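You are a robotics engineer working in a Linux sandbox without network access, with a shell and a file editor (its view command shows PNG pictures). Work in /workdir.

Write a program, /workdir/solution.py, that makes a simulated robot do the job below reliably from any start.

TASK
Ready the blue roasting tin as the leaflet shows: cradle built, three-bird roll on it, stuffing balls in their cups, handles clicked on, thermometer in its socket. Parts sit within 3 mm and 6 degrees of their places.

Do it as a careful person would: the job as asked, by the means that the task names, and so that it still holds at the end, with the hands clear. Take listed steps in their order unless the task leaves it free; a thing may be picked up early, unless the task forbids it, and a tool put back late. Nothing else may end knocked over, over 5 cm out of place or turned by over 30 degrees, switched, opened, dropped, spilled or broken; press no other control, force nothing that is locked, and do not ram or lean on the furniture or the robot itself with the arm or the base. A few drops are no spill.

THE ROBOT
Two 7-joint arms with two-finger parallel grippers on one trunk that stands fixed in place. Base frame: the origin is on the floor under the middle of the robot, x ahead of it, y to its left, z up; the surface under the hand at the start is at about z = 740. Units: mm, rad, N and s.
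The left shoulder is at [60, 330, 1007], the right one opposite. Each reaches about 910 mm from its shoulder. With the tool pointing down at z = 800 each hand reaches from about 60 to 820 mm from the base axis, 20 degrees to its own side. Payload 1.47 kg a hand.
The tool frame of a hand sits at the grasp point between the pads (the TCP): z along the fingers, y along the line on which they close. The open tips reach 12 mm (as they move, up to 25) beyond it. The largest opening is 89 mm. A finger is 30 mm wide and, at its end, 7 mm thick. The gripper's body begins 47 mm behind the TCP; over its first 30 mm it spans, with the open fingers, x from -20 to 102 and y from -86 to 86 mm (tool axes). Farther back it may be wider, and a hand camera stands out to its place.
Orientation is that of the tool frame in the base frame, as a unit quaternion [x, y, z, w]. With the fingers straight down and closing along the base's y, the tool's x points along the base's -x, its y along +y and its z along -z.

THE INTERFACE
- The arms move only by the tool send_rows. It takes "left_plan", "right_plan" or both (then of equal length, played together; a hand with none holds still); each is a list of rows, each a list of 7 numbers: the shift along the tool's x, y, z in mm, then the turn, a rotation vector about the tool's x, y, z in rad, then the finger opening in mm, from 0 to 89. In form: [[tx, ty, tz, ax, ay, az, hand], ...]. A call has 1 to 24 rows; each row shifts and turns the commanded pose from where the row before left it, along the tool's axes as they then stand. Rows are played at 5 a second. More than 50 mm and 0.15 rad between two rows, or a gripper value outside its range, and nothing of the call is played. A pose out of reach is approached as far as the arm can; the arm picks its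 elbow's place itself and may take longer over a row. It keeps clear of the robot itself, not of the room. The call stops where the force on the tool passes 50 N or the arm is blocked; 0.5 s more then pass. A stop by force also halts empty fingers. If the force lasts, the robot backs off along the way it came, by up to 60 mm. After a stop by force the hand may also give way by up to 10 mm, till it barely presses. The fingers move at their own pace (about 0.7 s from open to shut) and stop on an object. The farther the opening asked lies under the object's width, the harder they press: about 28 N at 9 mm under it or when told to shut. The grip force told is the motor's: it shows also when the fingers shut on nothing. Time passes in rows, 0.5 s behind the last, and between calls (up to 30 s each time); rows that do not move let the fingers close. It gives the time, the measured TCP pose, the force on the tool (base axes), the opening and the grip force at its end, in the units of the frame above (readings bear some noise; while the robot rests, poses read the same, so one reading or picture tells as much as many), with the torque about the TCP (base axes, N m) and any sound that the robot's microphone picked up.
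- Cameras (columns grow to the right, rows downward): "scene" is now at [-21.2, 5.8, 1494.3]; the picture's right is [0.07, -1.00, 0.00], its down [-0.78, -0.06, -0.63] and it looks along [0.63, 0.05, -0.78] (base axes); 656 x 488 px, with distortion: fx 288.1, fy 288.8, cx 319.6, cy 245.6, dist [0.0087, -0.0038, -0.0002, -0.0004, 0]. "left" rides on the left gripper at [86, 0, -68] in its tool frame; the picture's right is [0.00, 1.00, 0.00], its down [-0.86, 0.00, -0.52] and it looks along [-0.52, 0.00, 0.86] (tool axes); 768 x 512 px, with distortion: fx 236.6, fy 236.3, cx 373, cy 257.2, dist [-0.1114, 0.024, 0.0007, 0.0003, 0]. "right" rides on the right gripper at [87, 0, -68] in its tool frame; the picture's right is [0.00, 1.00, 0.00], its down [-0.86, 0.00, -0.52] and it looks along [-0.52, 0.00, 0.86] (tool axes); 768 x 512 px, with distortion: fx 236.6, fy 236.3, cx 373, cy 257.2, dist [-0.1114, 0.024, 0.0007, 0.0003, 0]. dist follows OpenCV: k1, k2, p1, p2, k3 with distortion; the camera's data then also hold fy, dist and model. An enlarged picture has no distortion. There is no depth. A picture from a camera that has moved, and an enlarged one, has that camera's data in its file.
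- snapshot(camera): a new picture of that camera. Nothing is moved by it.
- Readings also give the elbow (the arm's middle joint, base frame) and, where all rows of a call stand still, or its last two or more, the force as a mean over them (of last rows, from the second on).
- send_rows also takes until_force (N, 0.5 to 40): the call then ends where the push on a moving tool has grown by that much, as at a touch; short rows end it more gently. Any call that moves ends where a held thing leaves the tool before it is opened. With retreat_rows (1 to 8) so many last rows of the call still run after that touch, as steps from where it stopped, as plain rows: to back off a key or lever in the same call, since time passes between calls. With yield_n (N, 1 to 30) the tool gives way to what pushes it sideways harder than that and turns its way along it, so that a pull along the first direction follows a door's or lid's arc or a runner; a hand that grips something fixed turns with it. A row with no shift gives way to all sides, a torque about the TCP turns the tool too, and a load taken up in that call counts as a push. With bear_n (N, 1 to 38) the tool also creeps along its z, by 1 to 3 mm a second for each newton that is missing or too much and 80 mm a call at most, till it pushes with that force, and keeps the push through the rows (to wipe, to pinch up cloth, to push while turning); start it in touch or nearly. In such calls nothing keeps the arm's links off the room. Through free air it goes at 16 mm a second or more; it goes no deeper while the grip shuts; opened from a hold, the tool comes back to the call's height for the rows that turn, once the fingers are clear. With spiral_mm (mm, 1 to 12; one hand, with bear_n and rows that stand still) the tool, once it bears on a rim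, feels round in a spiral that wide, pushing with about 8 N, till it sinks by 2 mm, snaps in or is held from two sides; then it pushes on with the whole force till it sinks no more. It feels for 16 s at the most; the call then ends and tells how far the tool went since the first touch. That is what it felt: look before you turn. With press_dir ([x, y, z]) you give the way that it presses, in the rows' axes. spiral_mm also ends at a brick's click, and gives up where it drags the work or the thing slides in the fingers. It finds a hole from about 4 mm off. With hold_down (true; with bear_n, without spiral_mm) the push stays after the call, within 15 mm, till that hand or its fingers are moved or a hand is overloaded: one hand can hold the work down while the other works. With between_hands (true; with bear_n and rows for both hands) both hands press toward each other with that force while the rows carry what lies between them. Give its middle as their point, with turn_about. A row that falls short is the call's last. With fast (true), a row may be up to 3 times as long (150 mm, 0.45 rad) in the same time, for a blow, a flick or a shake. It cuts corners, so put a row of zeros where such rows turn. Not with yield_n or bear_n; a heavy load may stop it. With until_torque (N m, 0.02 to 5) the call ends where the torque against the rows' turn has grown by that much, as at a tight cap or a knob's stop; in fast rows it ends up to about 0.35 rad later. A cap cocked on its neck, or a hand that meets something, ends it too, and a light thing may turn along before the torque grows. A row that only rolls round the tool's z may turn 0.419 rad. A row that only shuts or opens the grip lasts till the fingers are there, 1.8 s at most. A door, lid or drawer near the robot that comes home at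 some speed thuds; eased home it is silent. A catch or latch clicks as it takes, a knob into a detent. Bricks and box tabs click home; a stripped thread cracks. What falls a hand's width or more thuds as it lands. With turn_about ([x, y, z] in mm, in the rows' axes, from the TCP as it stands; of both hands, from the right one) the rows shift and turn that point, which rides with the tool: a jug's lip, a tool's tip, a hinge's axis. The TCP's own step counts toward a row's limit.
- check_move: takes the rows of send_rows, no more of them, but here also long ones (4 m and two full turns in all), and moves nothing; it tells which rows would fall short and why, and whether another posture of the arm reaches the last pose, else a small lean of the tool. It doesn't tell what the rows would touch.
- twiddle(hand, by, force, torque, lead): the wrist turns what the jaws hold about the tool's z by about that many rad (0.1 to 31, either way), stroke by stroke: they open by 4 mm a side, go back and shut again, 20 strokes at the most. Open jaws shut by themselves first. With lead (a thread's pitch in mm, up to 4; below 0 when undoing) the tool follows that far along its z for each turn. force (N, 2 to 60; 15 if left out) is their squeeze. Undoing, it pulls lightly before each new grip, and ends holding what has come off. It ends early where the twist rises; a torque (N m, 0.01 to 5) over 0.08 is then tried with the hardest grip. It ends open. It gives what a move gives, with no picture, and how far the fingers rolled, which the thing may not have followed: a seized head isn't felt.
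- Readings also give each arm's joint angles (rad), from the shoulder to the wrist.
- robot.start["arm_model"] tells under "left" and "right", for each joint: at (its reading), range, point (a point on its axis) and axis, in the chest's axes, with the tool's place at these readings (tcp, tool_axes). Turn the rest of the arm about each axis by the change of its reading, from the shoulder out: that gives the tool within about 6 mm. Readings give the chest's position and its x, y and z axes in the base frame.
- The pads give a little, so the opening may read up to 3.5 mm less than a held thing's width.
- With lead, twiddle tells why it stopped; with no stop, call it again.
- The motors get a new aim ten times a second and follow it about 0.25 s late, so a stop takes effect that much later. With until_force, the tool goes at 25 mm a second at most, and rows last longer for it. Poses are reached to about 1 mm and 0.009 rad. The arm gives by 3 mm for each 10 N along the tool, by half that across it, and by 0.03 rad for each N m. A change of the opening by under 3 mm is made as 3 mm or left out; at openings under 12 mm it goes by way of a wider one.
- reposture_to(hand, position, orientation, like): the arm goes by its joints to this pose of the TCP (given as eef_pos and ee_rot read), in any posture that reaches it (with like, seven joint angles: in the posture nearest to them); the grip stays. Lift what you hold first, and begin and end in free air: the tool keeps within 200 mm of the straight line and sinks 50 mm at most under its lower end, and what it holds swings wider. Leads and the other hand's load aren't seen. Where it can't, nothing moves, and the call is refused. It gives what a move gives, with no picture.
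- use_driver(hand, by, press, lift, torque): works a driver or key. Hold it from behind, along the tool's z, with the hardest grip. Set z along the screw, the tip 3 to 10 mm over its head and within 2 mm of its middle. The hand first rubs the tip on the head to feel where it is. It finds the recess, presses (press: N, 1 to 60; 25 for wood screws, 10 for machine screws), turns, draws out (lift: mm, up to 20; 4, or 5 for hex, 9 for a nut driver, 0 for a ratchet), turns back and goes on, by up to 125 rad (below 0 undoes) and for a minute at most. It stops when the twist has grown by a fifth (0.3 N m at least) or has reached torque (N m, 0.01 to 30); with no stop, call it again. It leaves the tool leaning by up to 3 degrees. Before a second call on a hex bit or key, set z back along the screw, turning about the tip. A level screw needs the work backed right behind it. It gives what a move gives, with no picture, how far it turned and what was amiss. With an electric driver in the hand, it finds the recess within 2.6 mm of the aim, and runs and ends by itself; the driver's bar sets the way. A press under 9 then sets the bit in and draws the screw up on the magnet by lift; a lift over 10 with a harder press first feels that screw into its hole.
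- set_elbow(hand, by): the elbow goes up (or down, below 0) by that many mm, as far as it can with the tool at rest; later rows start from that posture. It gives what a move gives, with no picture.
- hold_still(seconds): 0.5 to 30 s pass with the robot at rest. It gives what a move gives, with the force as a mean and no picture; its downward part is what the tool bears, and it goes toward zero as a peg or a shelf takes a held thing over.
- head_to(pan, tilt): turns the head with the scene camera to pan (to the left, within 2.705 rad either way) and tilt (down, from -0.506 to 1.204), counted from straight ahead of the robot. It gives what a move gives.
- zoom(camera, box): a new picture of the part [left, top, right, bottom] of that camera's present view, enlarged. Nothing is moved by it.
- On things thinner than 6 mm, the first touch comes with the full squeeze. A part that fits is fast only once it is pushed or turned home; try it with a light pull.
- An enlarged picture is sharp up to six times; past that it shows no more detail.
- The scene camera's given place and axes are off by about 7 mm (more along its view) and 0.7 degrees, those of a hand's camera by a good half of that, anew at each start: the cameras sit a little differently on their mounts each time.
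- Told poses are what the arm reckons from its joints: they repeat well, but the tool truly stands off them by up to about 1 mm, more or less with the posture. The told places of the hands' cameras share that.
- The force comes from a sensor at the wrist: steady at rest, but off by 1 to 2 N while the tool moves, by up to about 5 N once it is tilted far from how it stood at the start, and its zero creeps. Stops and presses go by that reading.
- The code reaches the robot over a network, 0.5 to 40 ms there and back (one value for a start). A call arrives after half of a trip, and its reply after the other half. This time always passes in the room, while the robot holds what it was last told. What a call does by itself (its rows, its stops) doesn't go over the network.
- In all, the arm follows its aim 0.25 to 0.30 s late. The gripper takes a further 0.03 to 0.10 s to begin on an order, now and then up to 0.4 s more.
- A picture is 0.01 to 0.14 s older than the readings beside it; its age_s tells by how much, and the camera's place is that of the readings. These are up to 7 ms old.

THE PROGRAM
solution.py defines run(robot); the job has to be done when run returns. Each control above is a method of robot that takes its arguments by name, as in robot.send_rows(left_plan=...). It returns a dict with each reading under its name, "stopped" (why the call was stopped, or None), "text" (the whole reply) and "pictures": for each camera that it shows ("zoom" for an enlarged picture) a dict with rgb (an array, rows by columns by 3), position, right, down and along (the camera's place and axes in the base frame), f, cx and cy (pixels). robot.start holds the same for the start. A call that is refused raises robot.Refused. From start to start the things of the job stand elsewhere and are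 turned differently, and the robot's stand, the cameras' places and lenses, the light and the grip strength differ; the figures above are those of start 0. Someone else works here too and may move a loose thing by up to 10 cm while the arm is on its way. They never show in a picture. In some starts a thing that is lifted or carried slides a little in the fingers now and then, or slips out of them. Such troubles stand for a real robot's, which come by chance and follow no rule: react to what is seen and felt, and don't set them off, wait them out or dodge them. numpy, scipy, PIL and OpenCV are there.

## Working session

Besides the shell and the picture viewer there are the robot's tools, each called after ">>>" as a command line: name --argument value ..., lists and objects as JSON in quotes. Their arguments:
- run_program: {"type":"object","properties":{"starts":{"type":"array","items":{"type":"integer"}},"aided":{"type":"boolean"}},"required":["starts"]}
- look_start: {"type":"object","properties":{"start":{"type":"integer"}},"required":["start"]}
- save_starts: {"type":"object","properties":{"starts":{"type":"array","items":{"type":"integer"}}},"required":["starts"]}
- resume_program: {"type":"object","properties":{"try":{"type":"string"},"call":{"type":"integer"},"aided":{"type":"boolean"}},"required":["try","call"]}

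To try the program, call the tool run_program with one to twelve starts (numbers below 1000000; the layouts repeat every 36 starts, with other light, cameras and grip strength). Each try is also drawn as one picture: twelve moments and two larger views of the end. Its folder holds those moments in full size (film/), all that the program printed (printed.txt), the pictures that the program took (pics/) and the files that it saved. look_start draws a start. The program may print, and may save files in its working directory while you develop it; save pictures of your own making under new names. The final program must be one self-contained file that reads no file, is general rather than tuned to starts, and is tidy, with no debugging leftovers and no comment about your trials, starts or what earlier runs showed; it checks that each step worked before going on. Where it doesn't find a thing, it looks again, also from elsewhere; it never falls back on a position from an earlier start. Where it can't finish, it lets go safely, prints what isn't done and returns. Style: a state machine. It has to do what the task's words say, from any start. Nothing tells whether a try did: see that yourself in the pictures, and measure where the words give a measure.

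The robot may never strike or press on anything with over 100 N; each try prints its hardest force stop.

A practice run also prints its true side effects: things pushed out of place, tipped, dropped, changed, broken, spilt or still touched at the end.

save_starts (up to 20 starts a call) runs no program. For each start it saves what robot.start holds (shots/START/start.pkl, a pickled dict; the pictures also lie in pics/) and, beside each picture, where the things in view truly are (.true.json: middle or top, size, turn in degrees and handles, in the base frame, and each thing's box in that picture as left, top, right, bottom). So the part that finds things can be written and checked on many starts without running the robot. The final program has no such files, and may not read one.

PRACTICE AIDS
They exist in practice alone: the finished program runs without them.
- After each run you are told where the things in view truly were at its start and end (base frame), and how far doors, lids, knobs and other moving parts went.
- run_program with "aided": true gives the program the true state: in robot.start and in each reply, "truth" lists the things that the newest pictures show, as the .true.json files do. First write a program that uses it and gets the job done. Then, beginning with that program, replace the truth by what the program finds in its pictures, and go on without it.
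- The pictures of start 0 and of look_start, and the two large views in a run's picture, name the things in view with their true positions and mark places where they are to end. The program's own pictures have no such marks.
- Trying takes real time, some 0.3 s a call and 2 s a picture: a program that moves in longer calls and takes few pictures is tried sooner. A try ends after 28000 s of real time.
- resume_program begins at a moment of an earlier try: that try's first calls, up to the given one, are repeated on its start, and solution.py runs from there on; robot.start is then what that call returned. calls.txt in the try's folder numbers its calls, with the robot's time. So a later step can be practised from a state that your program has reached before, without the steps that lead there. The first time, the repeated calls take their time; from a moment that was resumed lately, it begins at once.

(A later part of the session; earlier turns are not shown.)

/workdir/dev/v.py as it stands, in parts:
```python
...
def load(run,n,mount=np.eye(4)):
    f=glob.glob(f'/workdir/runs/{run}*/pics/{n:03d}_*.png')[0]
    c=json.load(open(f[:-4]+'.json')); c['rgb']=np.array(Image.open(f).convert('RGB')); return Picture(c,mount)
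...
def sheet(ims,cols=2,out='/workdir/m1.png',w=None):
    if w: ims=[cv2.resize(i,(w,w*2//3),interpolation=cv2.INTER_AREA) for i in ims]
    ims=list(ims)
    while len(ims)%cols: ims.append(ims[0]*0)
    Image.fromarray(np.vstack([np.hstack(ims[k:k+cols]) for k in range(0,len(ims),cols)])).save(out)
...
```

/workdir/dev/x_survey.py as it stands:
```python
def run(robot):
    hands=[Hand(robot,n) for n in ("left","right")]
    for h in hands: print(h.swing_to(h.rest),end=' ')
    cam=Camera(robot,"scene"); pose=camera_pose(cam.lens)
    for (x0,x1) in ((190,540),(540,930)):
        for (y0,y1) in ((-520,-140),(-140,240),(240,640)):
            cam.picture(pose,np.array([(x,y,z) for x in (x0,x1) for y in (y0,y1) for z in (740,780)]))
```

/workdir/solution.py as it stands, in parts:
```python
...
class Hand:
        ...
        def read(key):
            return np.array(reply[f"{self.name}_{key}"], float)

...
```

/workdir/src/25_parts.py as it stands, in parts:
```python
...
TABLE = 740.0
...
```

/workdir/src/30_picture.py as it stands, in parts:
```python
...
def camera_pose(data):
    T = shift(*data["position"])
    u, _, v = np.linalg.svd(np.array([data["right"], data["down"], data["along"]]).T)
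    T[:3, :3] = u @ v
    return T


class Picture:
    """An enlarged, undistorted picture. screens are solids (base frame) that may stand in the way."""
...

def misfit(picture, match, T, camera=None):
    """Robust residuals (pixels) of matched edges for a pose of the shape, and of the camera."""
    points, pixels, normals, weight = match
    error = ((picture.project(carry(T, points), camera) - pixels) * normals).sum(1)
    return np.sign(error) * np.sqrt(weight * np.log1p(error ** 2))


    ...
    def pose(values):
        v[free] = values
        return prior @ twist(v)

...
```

>>> run_program --starts '[0,1,3,4,5,6,7,8,9,10]'

```text
start 0: the program ran to its end; ended at 7 s after 8 calls; force stops 0; side effects: none; picture: runs/008_start0/film.png
truly, at the start (base frame, mm): blue roasting tin middle [665.0, 60.0, 758.0], turned -90.0 degrees; cradle frame middle [574.0, 318.0, 791.0], turned -95.0 degrees; cradle frame middle [570.0, 270.0, 791.0], turned -95.0 degrees; cradle rod middle [710.0, 375.0, 759.0], turned -95.0 degrees; cradle rod middle [742.0, 372.0, 759.0], turned -95.0 degrees; cradle rod middle [774.0, 370.0, 759.0], turned -95.0 degrees; cradle rod middle [805.0, 367.0, 759.0], turned -95.0 degrees; cradle rod middle [837.0, 365.0, 759.0], turned -95.0 degrees; three-bird roll middle [734.0, -254.0, 772.0], turned -90.0 degrees; stuffing ball middle [621.0, -170.0, 759.0], turned 67.0 degrees; stuffing ball middle [471.0, -71.0, 755.0], turned -67.0 degrees; stuffing ball middle [434.0, -275.0, 755.0], turned 153.0 degrees; stuffing ball middle [603.0, -287.0, 759.0], turned -13.0 degrees; stuffing ball middle [508.0, -317.0, 755.0], turned 102.0 degrees; stuffing ball middle [846.0, -225.0, 755.0], turned -126.0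 degrees; stuffing ball middle [453.0, -191.0, 755.0], turned -87.0 degrees
truly, at the end (base frame, mm): blue roasting tin middle [665.0, 60.0, 758.0], turned -90.0 degrees; cradle frame middle [574.0, 318.0, 791.0], turned -95.0 degrees; cradle frame middle [570.0, 270.0, 791.0], turned -95.0 degrees; cradle rod middle [710.0, 375.0, 759.0], turned -95.0 degrees; cradle rod middle [742.0, 372.0, 759.0], turned -95.0 degrees; cradle rod middle [774.0, 370.0, 759.0], turned -95.0 degrees; cradle rod middle [805.0, 367.0, 759.0], turned -95.0 degrees; cradle rod middle [837.0, 365.0, 759.0], turned -95.0 degrees; three-bird roll middle [734.0, -254.0, 772.0], turned -90.0 degrees; stuffing ball middle [621.0, -170.0, 759.0], turned 67.0 degrees; stuffing ball middle [471.0, -71.0, 755.0], turned -67.0 degrees; stuffing ball middle [434.0, -275.0, 755.0], turned 153.0 degrees; stuffing ball middle [603.0, -287.0, 759.0], turned -13.0 degrees; stuffing ball middle [508.0, -317.0, 755.0], turned 102.0 degrees; stuffing ball middle [846.0, -225.0, 755.0], turned -126.0 degrees; stuffing ball middle [453.0, -191.0, 755.0], turned -87.0 degrees
True True

start 1: the program ran to its end; ended at 7 s after 8 calls; force stops 0; side effects: none; picture: runs/008_start1/film.png
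truly, at the start (base frame, mm): blue roasting tin middle [434.0, 189.0, 758.0], turned -12.0 degrees; cradle frame middle [498.0, 417.0, 791.0], turned -82.0 degrees; cradle frame middle [504.0, 370.0, 791.0], turned -82.0 degrees; cradle rod middle [610.0, 471.0, 759.0], turned -96.0 degrees; cradle rod middle [642.0, 468.0, 759.0], turned -96.0 degrees; cradle rod middle [674.0, 465.0, 759.0], turned -96.0 degrees; cradle rod middle [706.0, 462.0, 759.0], turned -96.0 degrees; cradle rod middle [738.0, 459.0, 759.0], turned -96.0 degrees; three-bird roll middle [629.0, -140.0, 772.0], turned -90.0 degrees; stuffing ball middle [786.0, -183.0, 755.0], turned -148.0 degrees; stuffing ball middle [544.0, -127.0, 759.0], turned 73.0 degrees; stuffing ball middle [373.0, -216.0, 755.0], turned -140.0 degrees; stuffing ball middle [489.0, -175.0, 759.0], turned -142.0 degrees; stuffing ball middle [376.0, -47.0, 755.0], turned 86.0 degrees; stuffing ball middle [658.0, 39.0, 755.0], turned 41.0 degrees; stuffing ball middle [347.0, -139.0, 755.0], turned 57.0 degrees
truly, at the end (base frame, mm): blue roasting tin middle [434.0, 189.0, 758.0], turned -12.0 degrees; cradle frame middle [498.0, 417.0, 791.0], turned -82.0 degrees; cradle frame middle [504.0, 370.0, 791.0], turned -82.0 degrees; cradle rod middle [610.0, 471.0, 759.0], turned -96.0 degrees; cradle rod middle [642.0, 468.0, 759.0], turned -96.0 degrees; cradle rod middle [674.0, 465.0, 759.0], turned -96.0 degrees; cradle rod middle [706.0, 462.0, 759.0], turned -96.0 degrees; cradle rod middle [738.0, 459.0, 759.0], turned -96.0 degrees; three-bird roll middle [629.0, -140.0, 772.0], turned -90.0 degrees; stuffing ball middle [786.0, -183.0, 755.0], turned -148.0 degrees; stuffing ball middle [544.0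, -127.0, 759.0], turned 73.0 degrees; stuffing ball middle [373.0, -216.0, 755.0], turned -140.0 degrees; stuffing ball middle [489.0, -175.0, 759.0], turned -142.0 degrees; stuffing ball middle [376.0, -47.0, 755.0], turned 86.0 degrees; stuffing ball middle [658.0, 39.0, 755.0], turned 41.0 degrees; stuffing ball middle [347.0, -139.0, 755.0], turned 57.0 degrees
True True

start 3: the program ran to its end; ended at 7 s after 8 calls; force stops 0; side effects: none; picture: runs/008_start3/film.png
truly, at the start (base frame, mm): blue roasting tin middle [519.0, 159.0, 758.0], turned 1.0 degrees; cradle frame middle [422.0, 404.0, 791.0], turned -70.0 degrees; cradle frame middle [438.0, 359.0, 791.0], turned -70.0 degrees; cradle rod middle [595.0, 500.0, 759.0], turned -95.0 degrees; cradle rod middle [627.0, 498.0, 759.0], turned -95.0 degrees; cradle rod middle [659.0, 495.0, 759.0], turned -95.0 degrees; cradle rod middle [691.0, 492.0, 759.0], turned -95.0 degrees; cradle rod middle [723.0, 490.0, 759.0], turned -95.0 degrees; three-bird roll middle [629.0, -140.0, 772.0], turned -90.0 degrees; stuffing ball middle [715.0, -37.0, 755.0], turned 151.0 degrees; stuffing ball middle [504.0, -198.0, 759.0], turned -146.0 degrees; stuffing ball middle [366.0, -83.0, 755.0], turned 26.0 degrees; stuffing ball middle [429.0, -112.0, 755.0], turned -11.0 degrees; stuffing ball middle [618.0, 12.0, 755.0], turned 107.0 degrees; stuffing ball middle [373.0, -9.0, 755.0], turned -86.0 degrees; stuffing ball middle [792.0, -113.0, 755.0], turned -23.0 degrees
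truly, at the end (base frame, mm): blue roasting tin middle [519.0, 159.0, 758.0], turned 1.0 degrees; cradle frame middle [422.0, 404.0, 791.0], turned -70.0 degrees; cradle frame middle [438.0, 359.0, 791.0], turned -70.0 degrees; cradle rod middle [595.0, 500.0, 759.0], turned -95.0 degrees; cradle rod middle [627.0, 498.0, 759.0], turned -95.0 degrees; cradle rod middle [659.0, 495.0, 759.0], turned -95.0 degrees; cradle rod middle [691.0, 492.0, 759.0], turned -95.0 degrees; cradle rod middle [723.0, 490.0, 759.0], turned -95.0 degrees; three-bird roll middle [629.0, -140.0, 772.0], turned -90.0 degrees; stuffing ball middle [715.0, -37.0, 755.0], turned 151.0 degrees; stuffing ball middle [504.0, -198.0, 759.0], turned -146.0 degrees; stuffing ball middle [366.0, -83.0, 755.0], turned 26.0 degrees; stuffing ball middle [429.0, -112.0, 755.0], turned -11.0 degrees; stuffing ball middle [618.0, 12.0, 755.0], turned 107.0 degrees; stuffing ball middle [373.0, -9.0, 755.0], turned -86.0 degrees; stuffing ball middle [792.0, -113.0, 755.0], turned -23.0 degrees
True True

start 4: the program ran to its end; ended at 7 s after 8 calls; force stops 0; side effects: none; picture: runs/008_start4/film.png
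truly, at the start (base frame, mm): blue roasting tin middle [565.0, 60.0, 758.0], turned -90.0 degrees; cradle frame middle [457.0, 315.0, 791.0], turned -81.0 degrees; cradle frame middle [465.0, 268.0, 791.0], turned -81.0 degrees; cradle rod middle [614.0, 342.0, 759.0], turned -91.0 degrees; cradle rod middle [646.0, 341.0, 759.0], turned -91.0 degrees; cradle rod middle [678.0, 340.0, 759.0], turned -91.0 degrees; cradle rod middle [710.0, 339.0, 759.0], turned -91.0 degrees; cradle rod middle [742.0, 339.0, 759.0], turned -91.0 degrees; three-bird roll middle [629.0, -240.0, 772.0], turned -90.0 degrees; stuffing ball middle [810.0, -200.0, 755.0], turned -102.0 degrees; stuffing ball middle [557.0, -267.0, 759.0], turned 166.0 degrees; stuffing ball middle [755.0, -225.0, 755.0], turned 174.0 degrees; stuffing ball middle [304.0, -179.0, 755.0], turned -61.0 degrees; stuffing ball middle [364.0, -35.0, 755.0], turned -128.0 degrees; stuffing ball middle [332.0, -279.0, 755.0], turned 176.0 degrees; stuffing ball middle [470.0, -338.0, 760.0], turned -66.0 degrees
truly, at the end (base frame, mm): blue roasting tin middle [565.0, 60.0, 758.0], turned -90.0 degrees; cradle frame middle [457.0, 315.0, 791.0], turned -81.0 degrees; cradle frame middle [465.0, 268.0, 791.0], turned -81.0 degrees; cradle rod middle [614.0, 342.0, 759.0], turned -91.0 degrees; cradle rod middle [646.0, 341.0, 759.0], turned -91.0 degrees; cradle rod middle [678.0, 340.0, 759.0], turned -91.0 degrees; cradle rod middle [710.0, 339.0, 759.0], turned -91.0 degrees; cradle rod middle [742.0, 339.0, 759.0], turned -91.0 degrees; three-bird roll middle [629.0, -240.0, 772.0], turned -90.0 degrees; stuffing ball middle [810.0, -200.0, 755.0], turned -102.0 degrees; stuffing ball middle [557.0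, -267.0, 759.0], turned 166.0 degrees; stuffing ball middle [755.0, -225.0, 755.0], turned 174.0 degrees; stuffing ball middle [304.0, -179.0, 755.0], turned -61.0 degrees; stuffing ball middle [364.0, -35.0, 755.0], turned -128.0 degrees; stuffing ball middle [332.0, -279.0, 755.0], turned 176.0 degrees; stuffing ball middle [470.0, -338.0, 760.0], turned -66.0 degrees
True True

start 5: the program ran to its end; ended at 8 s after 8 calls; force stops 0; side effects: none; picture: runs/008_start5/film.png
truly, at the start (base frame, mm): blue roasting tin middle [543.0, 64.0, 758.0], turned 90.0 degrees; cradle frame middle [503.0, 317.0, 791.0], turned -102.0 degrees; cradle frame middle [493.0, 270.0, 791.0], turned -102.0 degrees; cradle rod middle [607.0, 359.0, 759.0], turned -92.0 degrees; cradle rod middle [639.0, 358.0, 759.0], turned -92.0 degrees; cradle rod middle [671.0, 357.0, 759.0], turned -92.0 degrees; cradle rod middle [703.0, 355.0, 759.0], turned -92.0 degrees; cradle rod middle [735.0, 354.0, 759.0], turned -92.0 degrees; three-bird roll middle [633.0, -245.0, 772.0], turned -90.0 degrees; stuffing ball middle [336.0, -100.0, 755.0], turned -93.0 degrees; stuffing ball middle [342.0, -353.0, 755.0], turned -7.0 degrees; stuffing ball middle [515.0, -219.0, 759.0], turned -60.0 degrees; stuffing ball middle [474.0, -338.0, 759.0], turned 148.0 degrees; stuffing ball middle [383.0, -157.0, 755.0], turned 25.0 degrees; stuffing ball middle [310.0, -196.0, 755.0], turned 88.0 degrees; stuffing ball middle [773.0, -190.0, 755.0], turned 161.0 degrees
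truly, at the end (base frame, mm): blue roasting tin middle [543.0, 64.0, 758.0], turned 90.0 degrees; cradle frame middle [503.0, 317.0, 791.0], turned -102.0 degrees; cradle frame middle [493.0, 270.0, 791.0], turned -102.0 degrees; cradle rod middle [607.0, 359.0, 759.0], turned -92.0 degrees; cradle rod middle [639.0, 358.0, 759.0], turned -92.0 degrees; cradle rod middle [671.0, 357.0, 759.0], turned -92.0 degrees; cradle rod middle [703.0, 355.0, 759.0], turned -92.0 degrees; cradle rod middle [735.0, 354.0, 759.0], turned -92.0 degrees; three-bird roll middle [633.0, -245.0, 772.0], turned -90.0 degrees; stuffing ball middle [336.0, -100.0, 755.0], turned -93.0 degrees; stuffing ball middle [342.0, -353.0, 755.0], turned -7.0 degrees; stuffing ball middle [515.0, -219.0, 759.0], turned -60.0 degrees; stuffing ball middle [474.0, -338.0, 759.0], turned 148.0 degrees; stuffing ball middle [383.0, -157.0, 755.0], turned 25.0 degrees; stuffing ball middle [310.0, -196.0, 755.0], turned 88.0 degrees; stuffing ball middle [773.0, -190.0, 755.0], turned 161.0 degrees
True True

start 6: the program ran to its end; ended at 7 s after 8 calls; force stops 0; side effects: none; picture: runs/008_start6/film.png
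truly, at the start (base frame, mm): blue roasting tin middle [615.0, 110.0, 758.0], turned -90.0 degrees; cradle frame middle [497.0, 357.0, 791.0], turned -82.0 degrees; cradle frame middle [504.0, 310.0, 791.0], turned -82.0 degrees; cradle rod middle [663.0, 384.0, 759.0], turned -88.0 degrees; cradle rod middle [695.0, 386.0, 759.0], turned -88.0 degrees; cradle rod middle [727.0, 387.0, 759.0], turned -88.0 degrees; cradle rod middle [759.0, 388.0, 759.0], turned -88.0 degrees; cradle rod middle [791.0, 389.0, 759.0], turned -88.0 degrees; three-bird roll middle [701.0, -186.0, 772.0], turned -91.0 degrees; stuffing ball middle [459.0, -102.0, 755.0], turned 10.0 degrees; stuffing ball middle [772.0, -244.0, 756.0], turned 75.0 degrees; stuffing ball middle [544.0, -91.0, 759.0], turned 67.0 degrees; stuffing ball middle [800.0, -157.0, 755.0], turned -90.0 degrees; stuffing ball middle [793.0, -78.0, 755.0], turned 178.0 degrees; stuffing ball middle [372.0, -107.0, 755.0], turned -138.0 degrees; stuffing ball middle [585.0, -176.0, 759.0], turned 28.0 degrees
truly, at the end (base frame, mm): blue roasting tin middle [615.0, 110.0, 758.0], turned -90.0 degrees; cradle frame middle [497.0, 357.0, 791.0], turned -82.0 degrees; cradle frame middle [504.0, 310.0, 791.0], turned -82.0 degrees; cradle rod middle [663.0, 384.0, 759.0], turned -88.0 degrees; cradle rod middle [695.0, 386.0, 759.0], turned -88.0 degrees; cradle rod middle [727.0, 387.0, 759.0], turned -88.0 degrees; cradle rod middle [759.0, 388.0, 759.0], turned -88.0 degrees; cradle rod middle [791.0, 389.0, 759.0], turned -88.0 degrees; three-bird roll middle [701.0, -186.0, 772.0], turned -91.0 degrees; stuffing ball middle [459.0, -102.0, 755.0], turned 10.0 degrees; stuffing ball middle [772.0, -244.0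, 756.0], turned 75.0 degrees; stuffing ball middle [544.0, -91.0, 759.0], turned 67.0 degrees; stuffing ball middle [800.0, -157.0, 755.0], turned -90.0 degrees; stuffing ball middle [793.0, -78.0, 755.0], turned 178.0 degrees; stuffing ball middle [372.0, -107.0, 755.0], turned -138.0 degrees; stuffing ball middle [585.0, -176.0, 759.0], turned 28.0 degrees
True True

start 7: the program ran to its end; ended at 7 s after 8 calls; force stops 0; side effects: none; picture: runs/008_start7/film.png
truly, at the start (base frame, mm): blue roasting tin middle [546.0, 175.0, 758.0], turned -2.0 degrees; cradle frame middle [548.0, 472.0, 791.0], turned -91.0 degrees; cradle frame middle [547.0, 424.0, 791.0], turned -91.0 degrees; cradle rod middle [655.0, 512.0, 759.0], turned -90.0 degrees; cradle rod middle [687.0, 512.0, 759.0], turned -90.0 degrees; cradle rod middle [719.0, 512.0, 759.0], turned -90.0 degrees; cradle rod middle [751.0, 512.0, 759.0], turned -90.0 degrees; cradle rod middle [783.0, 512.0, 759.0], turned -90.0 degrees; three-bird roll middle [679.0, -90.0, 772.0], turned -90.0 degrees; stuffing ball middle [776.0, 34.0, 755.0], turned -5.0 degrees; stuffing ball middle [594.0, -65.0, 759.0], turned 101.0 degrees; stuffing ball middle [384.0, -97.0, 755.0], turned -47.0 degrees; stuffing ball middle [345.0, -158.0, 755.0], turned -84.0 degrees; stuffing ball middle [787.0, -64.0, 755.0], turned -175.0 degrees; stuffing ball middle [825.0, -150.0, 755.0], turned -67.0 degrees; stuffing ball middle [437.0, -36.0, 755.0], turned -128.0 degrees
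truly, at the end (base frame, mm): blue roasting tin middle [546.0, 175.0, 758.0], turned -2.0 degrees; cradle frame middle [548.0, 472.0, 791.0], turned -91.0 degrees; cradle frame middle [547.0, 424.0, 791.0], turned -91.0 degrees; cradle rod middle [655.0, 512.0, 759.0], turned -90.0 degrees; cradle rod middle [687.0, 512.0, 759.0], turned -90.0 degrees; cradle rod middle [719.0, 512.0, 759.0], turned -90.0 degrees; cradle rod middle [751.0, 512.0, 759.0], turned -90.0 degrees; cradle rod middle [783.0, 512.0, 759.0], turned -90.0 degrees; three-bird roll middle [679.0, -90.0, 772.0], turned -90.0 degrees; stuffing ball middle [776.0, 34.0, 755.0], turned -5.0 degrees; stuffing ball middle [594.0, -65.0, 759.0], turned 101.0 degrees; stuffing ball middle [384.0, -97.0, 755.0], turned -47.0 degrees; stuffing ball middle [345.0, -158.0, 755.0], turned -84.0 degrees; stuffing ball middle [787.0, -64.0, 755.0], turned -175.0 degrees; stuffing ball middle [825.0, -150.0, 755.0], turned -67.0 degrees; stuffing ball middle [437.0, -36.0, 755.0], turned -128.0 degrees
True True

start 8: the program ran to its end; ended at 7 s after 8 calls; force stops 0; side effects: none; picture: runs/008_start8/film.png
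truly, at the start (base frame, mm): blue roasting tin middle [615.0, 60.0, 758.0], turned -90.0 degrees; cradle frame middle [530.0, 301.0, 791.0], turned -86.0 degrees; cradle frame middle [534.0, 253.0, 791.0], turned -86.0 degrees; cradle rod middle [646.0, 387.0, 759.0], turned -79.0 degrees; cradle rod middle [678.0, 393.0, 759.0], turned -79.0 degrees; cradle rod middle [709.0, 399.0, 759.0], turned -79.0 degrees; cradle rod middle [741.0, 405.0, 759.0], turned -79.0 degrees; cradle rod middle [772.0, 411.0, 759.0], turned -79.0 degrees; three-bird roll middle [679.0, -240.0, 772.0], turned -90.0 degrees; stuffing ball middle [472.0, -202.0, 755.0], turned 134.0 degrees; stuffing ball middle [819.0, -177.0, 755.0], turned -91.0 degrees; stuffing ball middle [605.0, -318.0, 759.0], turned -26.0 degrees; stuffing ball middle [785.0, -127.0, 755.0], turned -171.0 degrees; stuffing ball middle [472.0, -142.0, 755.0], turned 50.0 degrees; stuffing ball middle [610.0, -184.0, 759.0], turned 138.0 degrees; stuffing ball middle [359.0, -144.0, 755.0], turned 31.0 degrees
truly, at the end (base frame, mm): blue roasting tin middle [615.0, 60.0, 758.0], turned -90.0 degrees; cradle frame middle [530.0, 301.0, 791.0], turned -86.0 degrees; cradle frame middle [534.0, 253.0, 791.0], turned -86.0 degrees; cradle rod middle [646.0, 387.0, 759.0], turned -79.0 degrees; cradle rod middle [678.0, 393.0, 759.0], turned -79.0 degrees; cradle rod middle [709.0, 399.0, 759.0], turned -79.0 degrees; cradle rod middle [741.0, 405.0, 759.0], turned -79.0 degrees; cradle rod middle [772.0, 411.0, 759.0], turned -79.0 degrees; three-bird roll middle [679.0, -240.0, 772.0], turned -90.0 degrees; stuffing ball middle [472.0, -202.0, 755.0], turned 134.0 degrees; stuffing ball middle [819.0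, -177.0, 755.0], turned -91.0 degrees; stuffing ball middle [605.0, -318.0, 759.0], turned -26.0 degrees; stuffing ball middle [785.0, -127.0, 755.0], turned -171.0 degrees; stuffing ball middle [472.0, -142.0, 755.0], turned 50.0 degrees; stuffing ball middle [610.0, -184.0, 759.0], turned 138.0 degrees; stuffing ball middle [359.0, -144.0, 755.0], turned 31.0 degrees
True True

start 9: the program ran to its end; ended at 7 s after 8 calls; force stops 0; side effects: none; picture: runs/008_start9/film.png
truly, at the start (base frame, mm): blue roasting tin middle [488.0, 60.0, 758.0], turned 99.0 degrees; cradle frame middle [545.0, 309.0, 791.0], turned -90.0 degrees; cradle frame middle [545.0, 261.0, 791.0], turned -90.0 degrees; cradle rod middle [659.0, 340.0, 759.0], turned -94.0 degrees; cradle rod middle [691.0, 338.0, 759.0], turned -94.0 degrees; cradle rod middle [723.0, 335.0, 759.0], turned -94.0 degrees; cradle rod middle [755.0, 333.0, 759.0], turned -94.0 degrees; cradle rod middle [787.0, 331.0, 759.0], turned -94.0 degrees; three-bird roll middle [679.0, -240.0, 772.0], turned -90.0 degrees; stuffing ball middle [723.0, 30.0, 755.0], turned -119.0 degrees; stuffing ball middle [661.0, 34.0, 755.0], turned 154.0 degrees; stuffing ball middle [379.0, -206.0, 755.0], turned 24.0 degrees; stuffing ball middle [774.0, -290.0, 755.0], turned 18.0 degrees; stuffing ball middle [559.0, -275.0, 759.0], turned 9.0 degrees; stuffing ball middle [720.0, -86.0, 755.0], turned 5.0 degrees; stuffing ball middle [666.0, 110.0, 755.0], turned -24.0 degrees
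truly, at the end (base frame, mm): blue roasting tin middle [488.0, 60.0, 758.0], turned 99.0 degrees; cradle frame middle [545.0, 309.0, 791.0], turned -90.0 degrees; cradle frame middle [545.0, 261.0, 791.0], turned -90.0 degrees; cradle rod middle [659.0, 340.0, 759.0], turned -94.0 degrees; cradle rod middle [691.0, 338.0, 759.0], turned -94.0 degrees; cradle rod middle [723.0, 335.0, 759.0], turned -94.0 degrees; cradle rod middle [755.0, 333.0, 759.0], turned -94.0 degrees; cradle rod middle [787.0, 331.0, 759.0], turned -94.0 degrees; three-bird roll middle [679.0, -240.0, 772.0], turned -90.0 degrees; stuffing ball middle [723.0, 30.0, 755.0], turned -119.0 degrees; stuffing ball middle [661.0, 34.0, 755.0], turned 154.0 degrees; stuffing ball middle [379.0, -206.0, 755.0], turned 24.0 degrees; stuffing ball middle [774.0, -290.0, 755.0], turned 18.0 degrees; stuffing ball middle [559.0, -275.0, 759.0], turned 9.0 degrees; stuffing ball middle [720.0, -86.0, 755.0], turned 5.0 degrees; stuffing ball middle [666.0, 110.0, 755.0], turned -24.0 degrees
True True

start 10: the program ran to its end; ended at 8 s after 8 calls; force stops 0; side effects: none; picture: runs/008_start10/film.png
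truly, at the start (base frame, mm): blue roasting tin middle [522.0, 85.0, 758.0], turned -169.0 degrees; cradle frame middle [432.0, 334.0, 791.0], turned -74.0 degrees; cradle frame middle [445.0, 288.0, 791.0], turned -74.0 degrees; cradle rod middle [610.0, 412.0, 759.0], turned -96.0 degrees; cradle rod middle [642.0, 409.0, 759.0], turned -96.0 degrees; cradle rod middle [674.0, 406.0, 759.0], turned -96.0 degrees; cradle rod middle [705.0, 403.0, 759.0], turned -96.0 degrees; cradle rod middle [737.0, 399.0, 759.0], turned -96.0 degrees; three-bird roll middle [629.0, -190.0, 772.0], turned -90.0 degrees; stuffing ball middle [717.0, -99.0, 755.0], turned -134.0 degrees; stuffing ball middle [410.0, -96.0, 755.0], turned -72.0 degrees; stuffing ball middle [361.0, -186.0, 755.0], turned 60.0 degrees; stuffing ball middle [366.0, -275.0, 755.0], turned -18.0 degrees; stuffing ball middle [549.0, -142.0, 759.0], turned 121.0 degrees; stuffing ball middle [718.0, -187.0, 755.0], turned 77.0 degrees; stuffing ball middle [815.0, -113.0, 755.0], turned -34.0 degrees
truly, at the end (base frame, mm): blue roasting tin middle [522.0, 85.0, 758.0], turned -169.0 degrees; cradle frame middle [432.0, 334.0, 791.0], turned -74.0 degrees; cradle frame middle [445.0, 288.0, 791.0], turned -74.0 degrees; cradle rod middle [610.0, 412.0, 759.0], turned -96.0 degrees; cradle rod middle [642.0, 409.0, 759.0], turned -96.0 degrees; cradle rod middle [674.0, 406.0, 759.0], turned -96.0 degrees; cradle rod middle [705.0, 403.0, 759.0], turned -96.0 degrees; cradle rod middle [737.0, 399.0, 759.0], turned -96.0 degrees; three-bird roll middle [629.0, -190.0, 772.0], turned -90.0 degrees; stuffing ball middle [717.0, -99.0, 755.0], turned -134.0 degrees; stuffing ball middle [410.0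, -96.0, 755.0], turned -72.0 degrees; stuffing ball middle [361.0, -186.0, 755.0], turned 60.0 degrees; stuffing ball middle [366.0, -275.0, 755.0], turned -18.0 degrees; stuffing ball middle [549.0, -142.0, 759.0], turned 121.0 degrees; stuffing ball middle [718.0, -187.0, 755.0], turned 77.0 degrees; stuffing ball middle [815.0, -113.0, 755.0], turned -34.0 degrees
True True
```

```bash
cd /workdir; python3 - <<'E'
p='src/30_picture.py'; s=open(p).read()
s=s.replace('''def misfit(''','''def from_above(pictures, low, high, scale=1.25):
    """Pictures from one place, joined into one that looks straight down on the table between low and high."""
    eye = pictures[0].eye
    data = dict(position=eye, right=-Y, down=-X, along=-Z, f=scale * (eye[2] - TABLE),
                cx=scale * (high[1] - eye[1]), cy=scale * (high[0] - eye[0]))
    size = (int(scale * (high[1] - low[1])), int(scale * (high[0] - low[0])))

    def lens(f, cx, cy):
        return np.array([[f, 0, cx], [0, f, cy], [0, 0, 1.0]])

    rays = camera_pose(data)[:3, :3] @ np.linalg.inv(lens(data["f"], data["cx"], data["cy"]))
    total = np.zeros((*size[::-1], 4), np.float32)
    for picture in pictures:
        across, down = (np.minimum(np.arange(n), np.arange(n)[::-1]).clip(2, 40) - 2 for n in picture.size)
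        weight = (np.outer(down, across)[..., None] ** 2).astype(np.float32)
        layer = cv2.warpPerspective(np.dstack([picture.rgb * weight, weight]),
                                    lens(picture.f, *picture.centre) @ picture.pose[:3, :3].T @ rays, size,
                                    flags=cv2.INTER_LINEAR | cv2.WARP_INVERSE_MAP)
        total += layer
    return Picture(dict(data, rgb=(total[..., :3] / np.maximum(total[..., 3:], 1e-3)).astype(np.uint8)))


def misfit(''')
open(p,'w').write(s)
E
cat >> dev/v.py <<'E'
def overhead(k,run='008'):
    return from_above([load(f'{run}_start{k}/'[:-1]+'',n) if 0 else loadd(f'/workdir/runs/{run}_start{k}',n) for n in range(1,7)],(150,-560),(1000,700))
def loadd(d,n,mount=np.eye(4)):
    f=glob.glob(f'{d}/pics/{n:03d}_*.png')[0]
    c=json.load(open(f[:-4]+'.json')); c['rgb']=np.array(Image.open(f).convert('RGB')); return Picture(c,mount)
S8=[0,1,3,4,5,6,7,8,9,10]
E
cat > /tmp/t.py <<'E'
import sys; sys.path.insert(0,'/workdir/dev')
from v import *
sheet([overhead(k).rgb for k in (1,4,5,6,7,10)],2,w=900)
E
python3 /tmp/t.py
```

```text
Traceback (most recent call last):
  File "/tmp/t.py", line 3, in <module>
    sheet([overhead(k).rgb for k in (1,4,5,6,7,10)],2,w=900)
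           ~~~~~~~~^^^
  File "/workdir/dev/v.py", line 38, in overhead
    return from_above([load(f'{run}_start{k}/'[:-1]+'',n) if 0 else loadd(f'/workdir/runs/{run}_start{k}',n) for n in range(1,7)],(150,-560),(1000,700))
                                                                    ~~~~~^^^^^^^^^^^^^^^^^^^^^^^^^^^^^^^^^^^
  File "/workdir/dev/v.py", line 40, in loadd
    f=glob.glob(f'{d}/pics/{n:03d}_*.png')[0]
      ~~~~~~~~~~~~~~~~~~~~~~~~~~~~~~~~~~~~^^^
IndexError: list index out of range
```

View /workdir/m1.png

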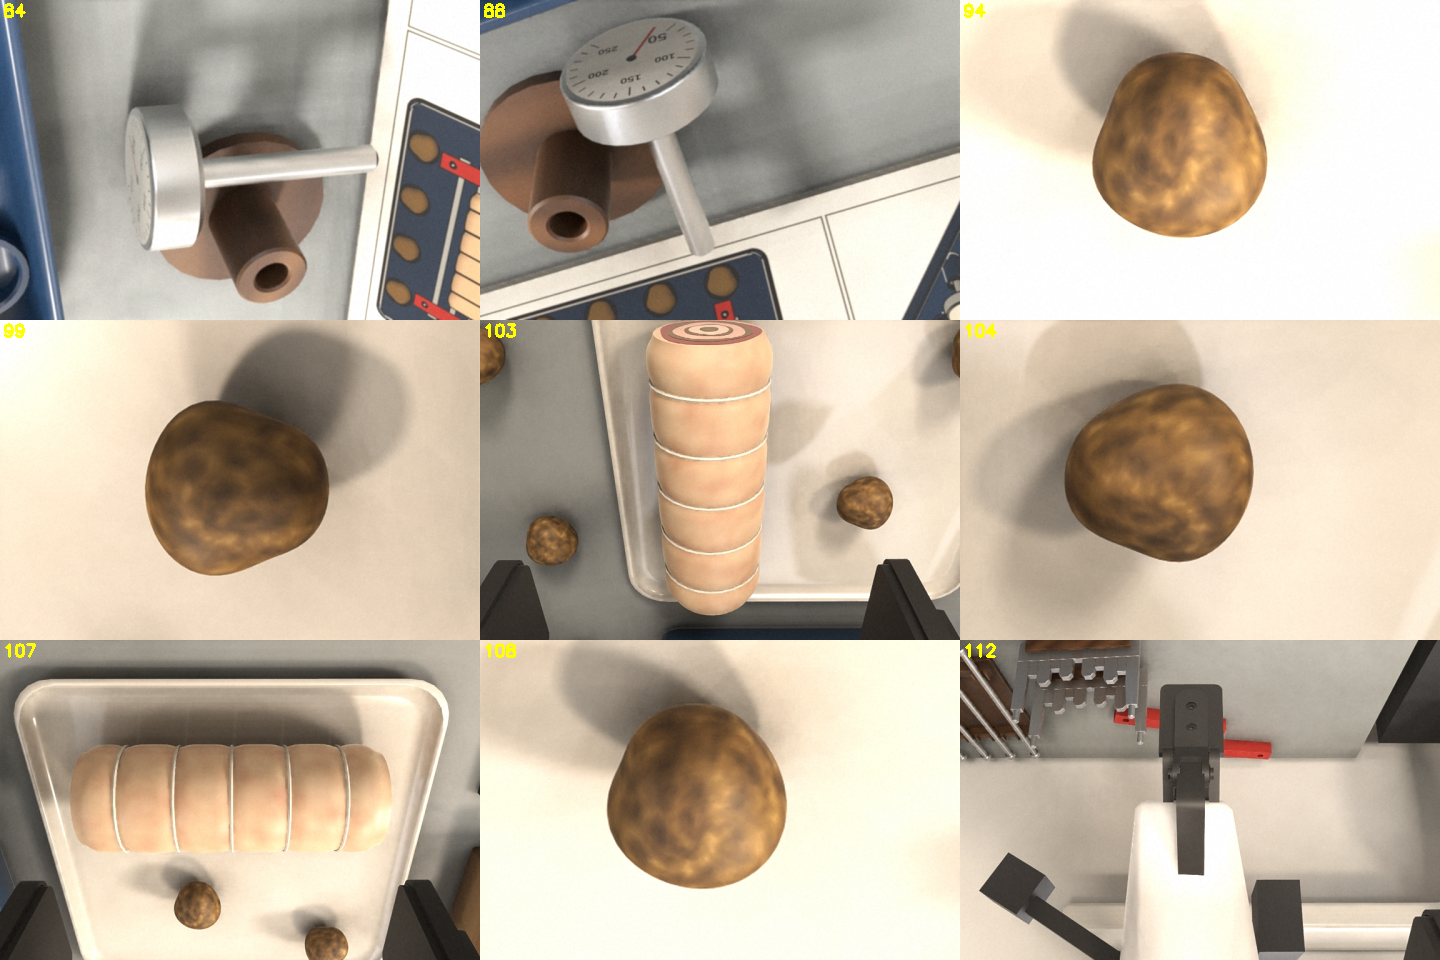

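```bash
cd /workdir; python3 - <<'E'
p='dev/v.py'; s=open(p).read()
i=s.index('def overhead')
s=s[:i]+'''def zooms(d): return sorted(int(f.split('/')[-1][:3]) for f in glob.glob(f'/workdir/runs/{d}/pics/*_zoom.png'))
def overhead(k,run='008'):
    d=f'{run}_start{k}'
    return from_above([load(d+'/',n) for n in zooms(d)[:6]],(150,-560),(1000,700))
S8=[0,1,3,4,5,6,7,8,9,10]
'''
s=s.replace("f=glob.glob(f'/workdir/runs/{run}*/pics/{n:03d}_*.png')[0]","f=glob.glob(f'/workdir/runs/{run}'+('' if run.endswith('/') else '*')+f'/pics/{n:03d}_*.png')[0]")
open(p,'w').write(s)
E
rm m1.png; python3 /tmp/t.py
```

```text
(no output)
```

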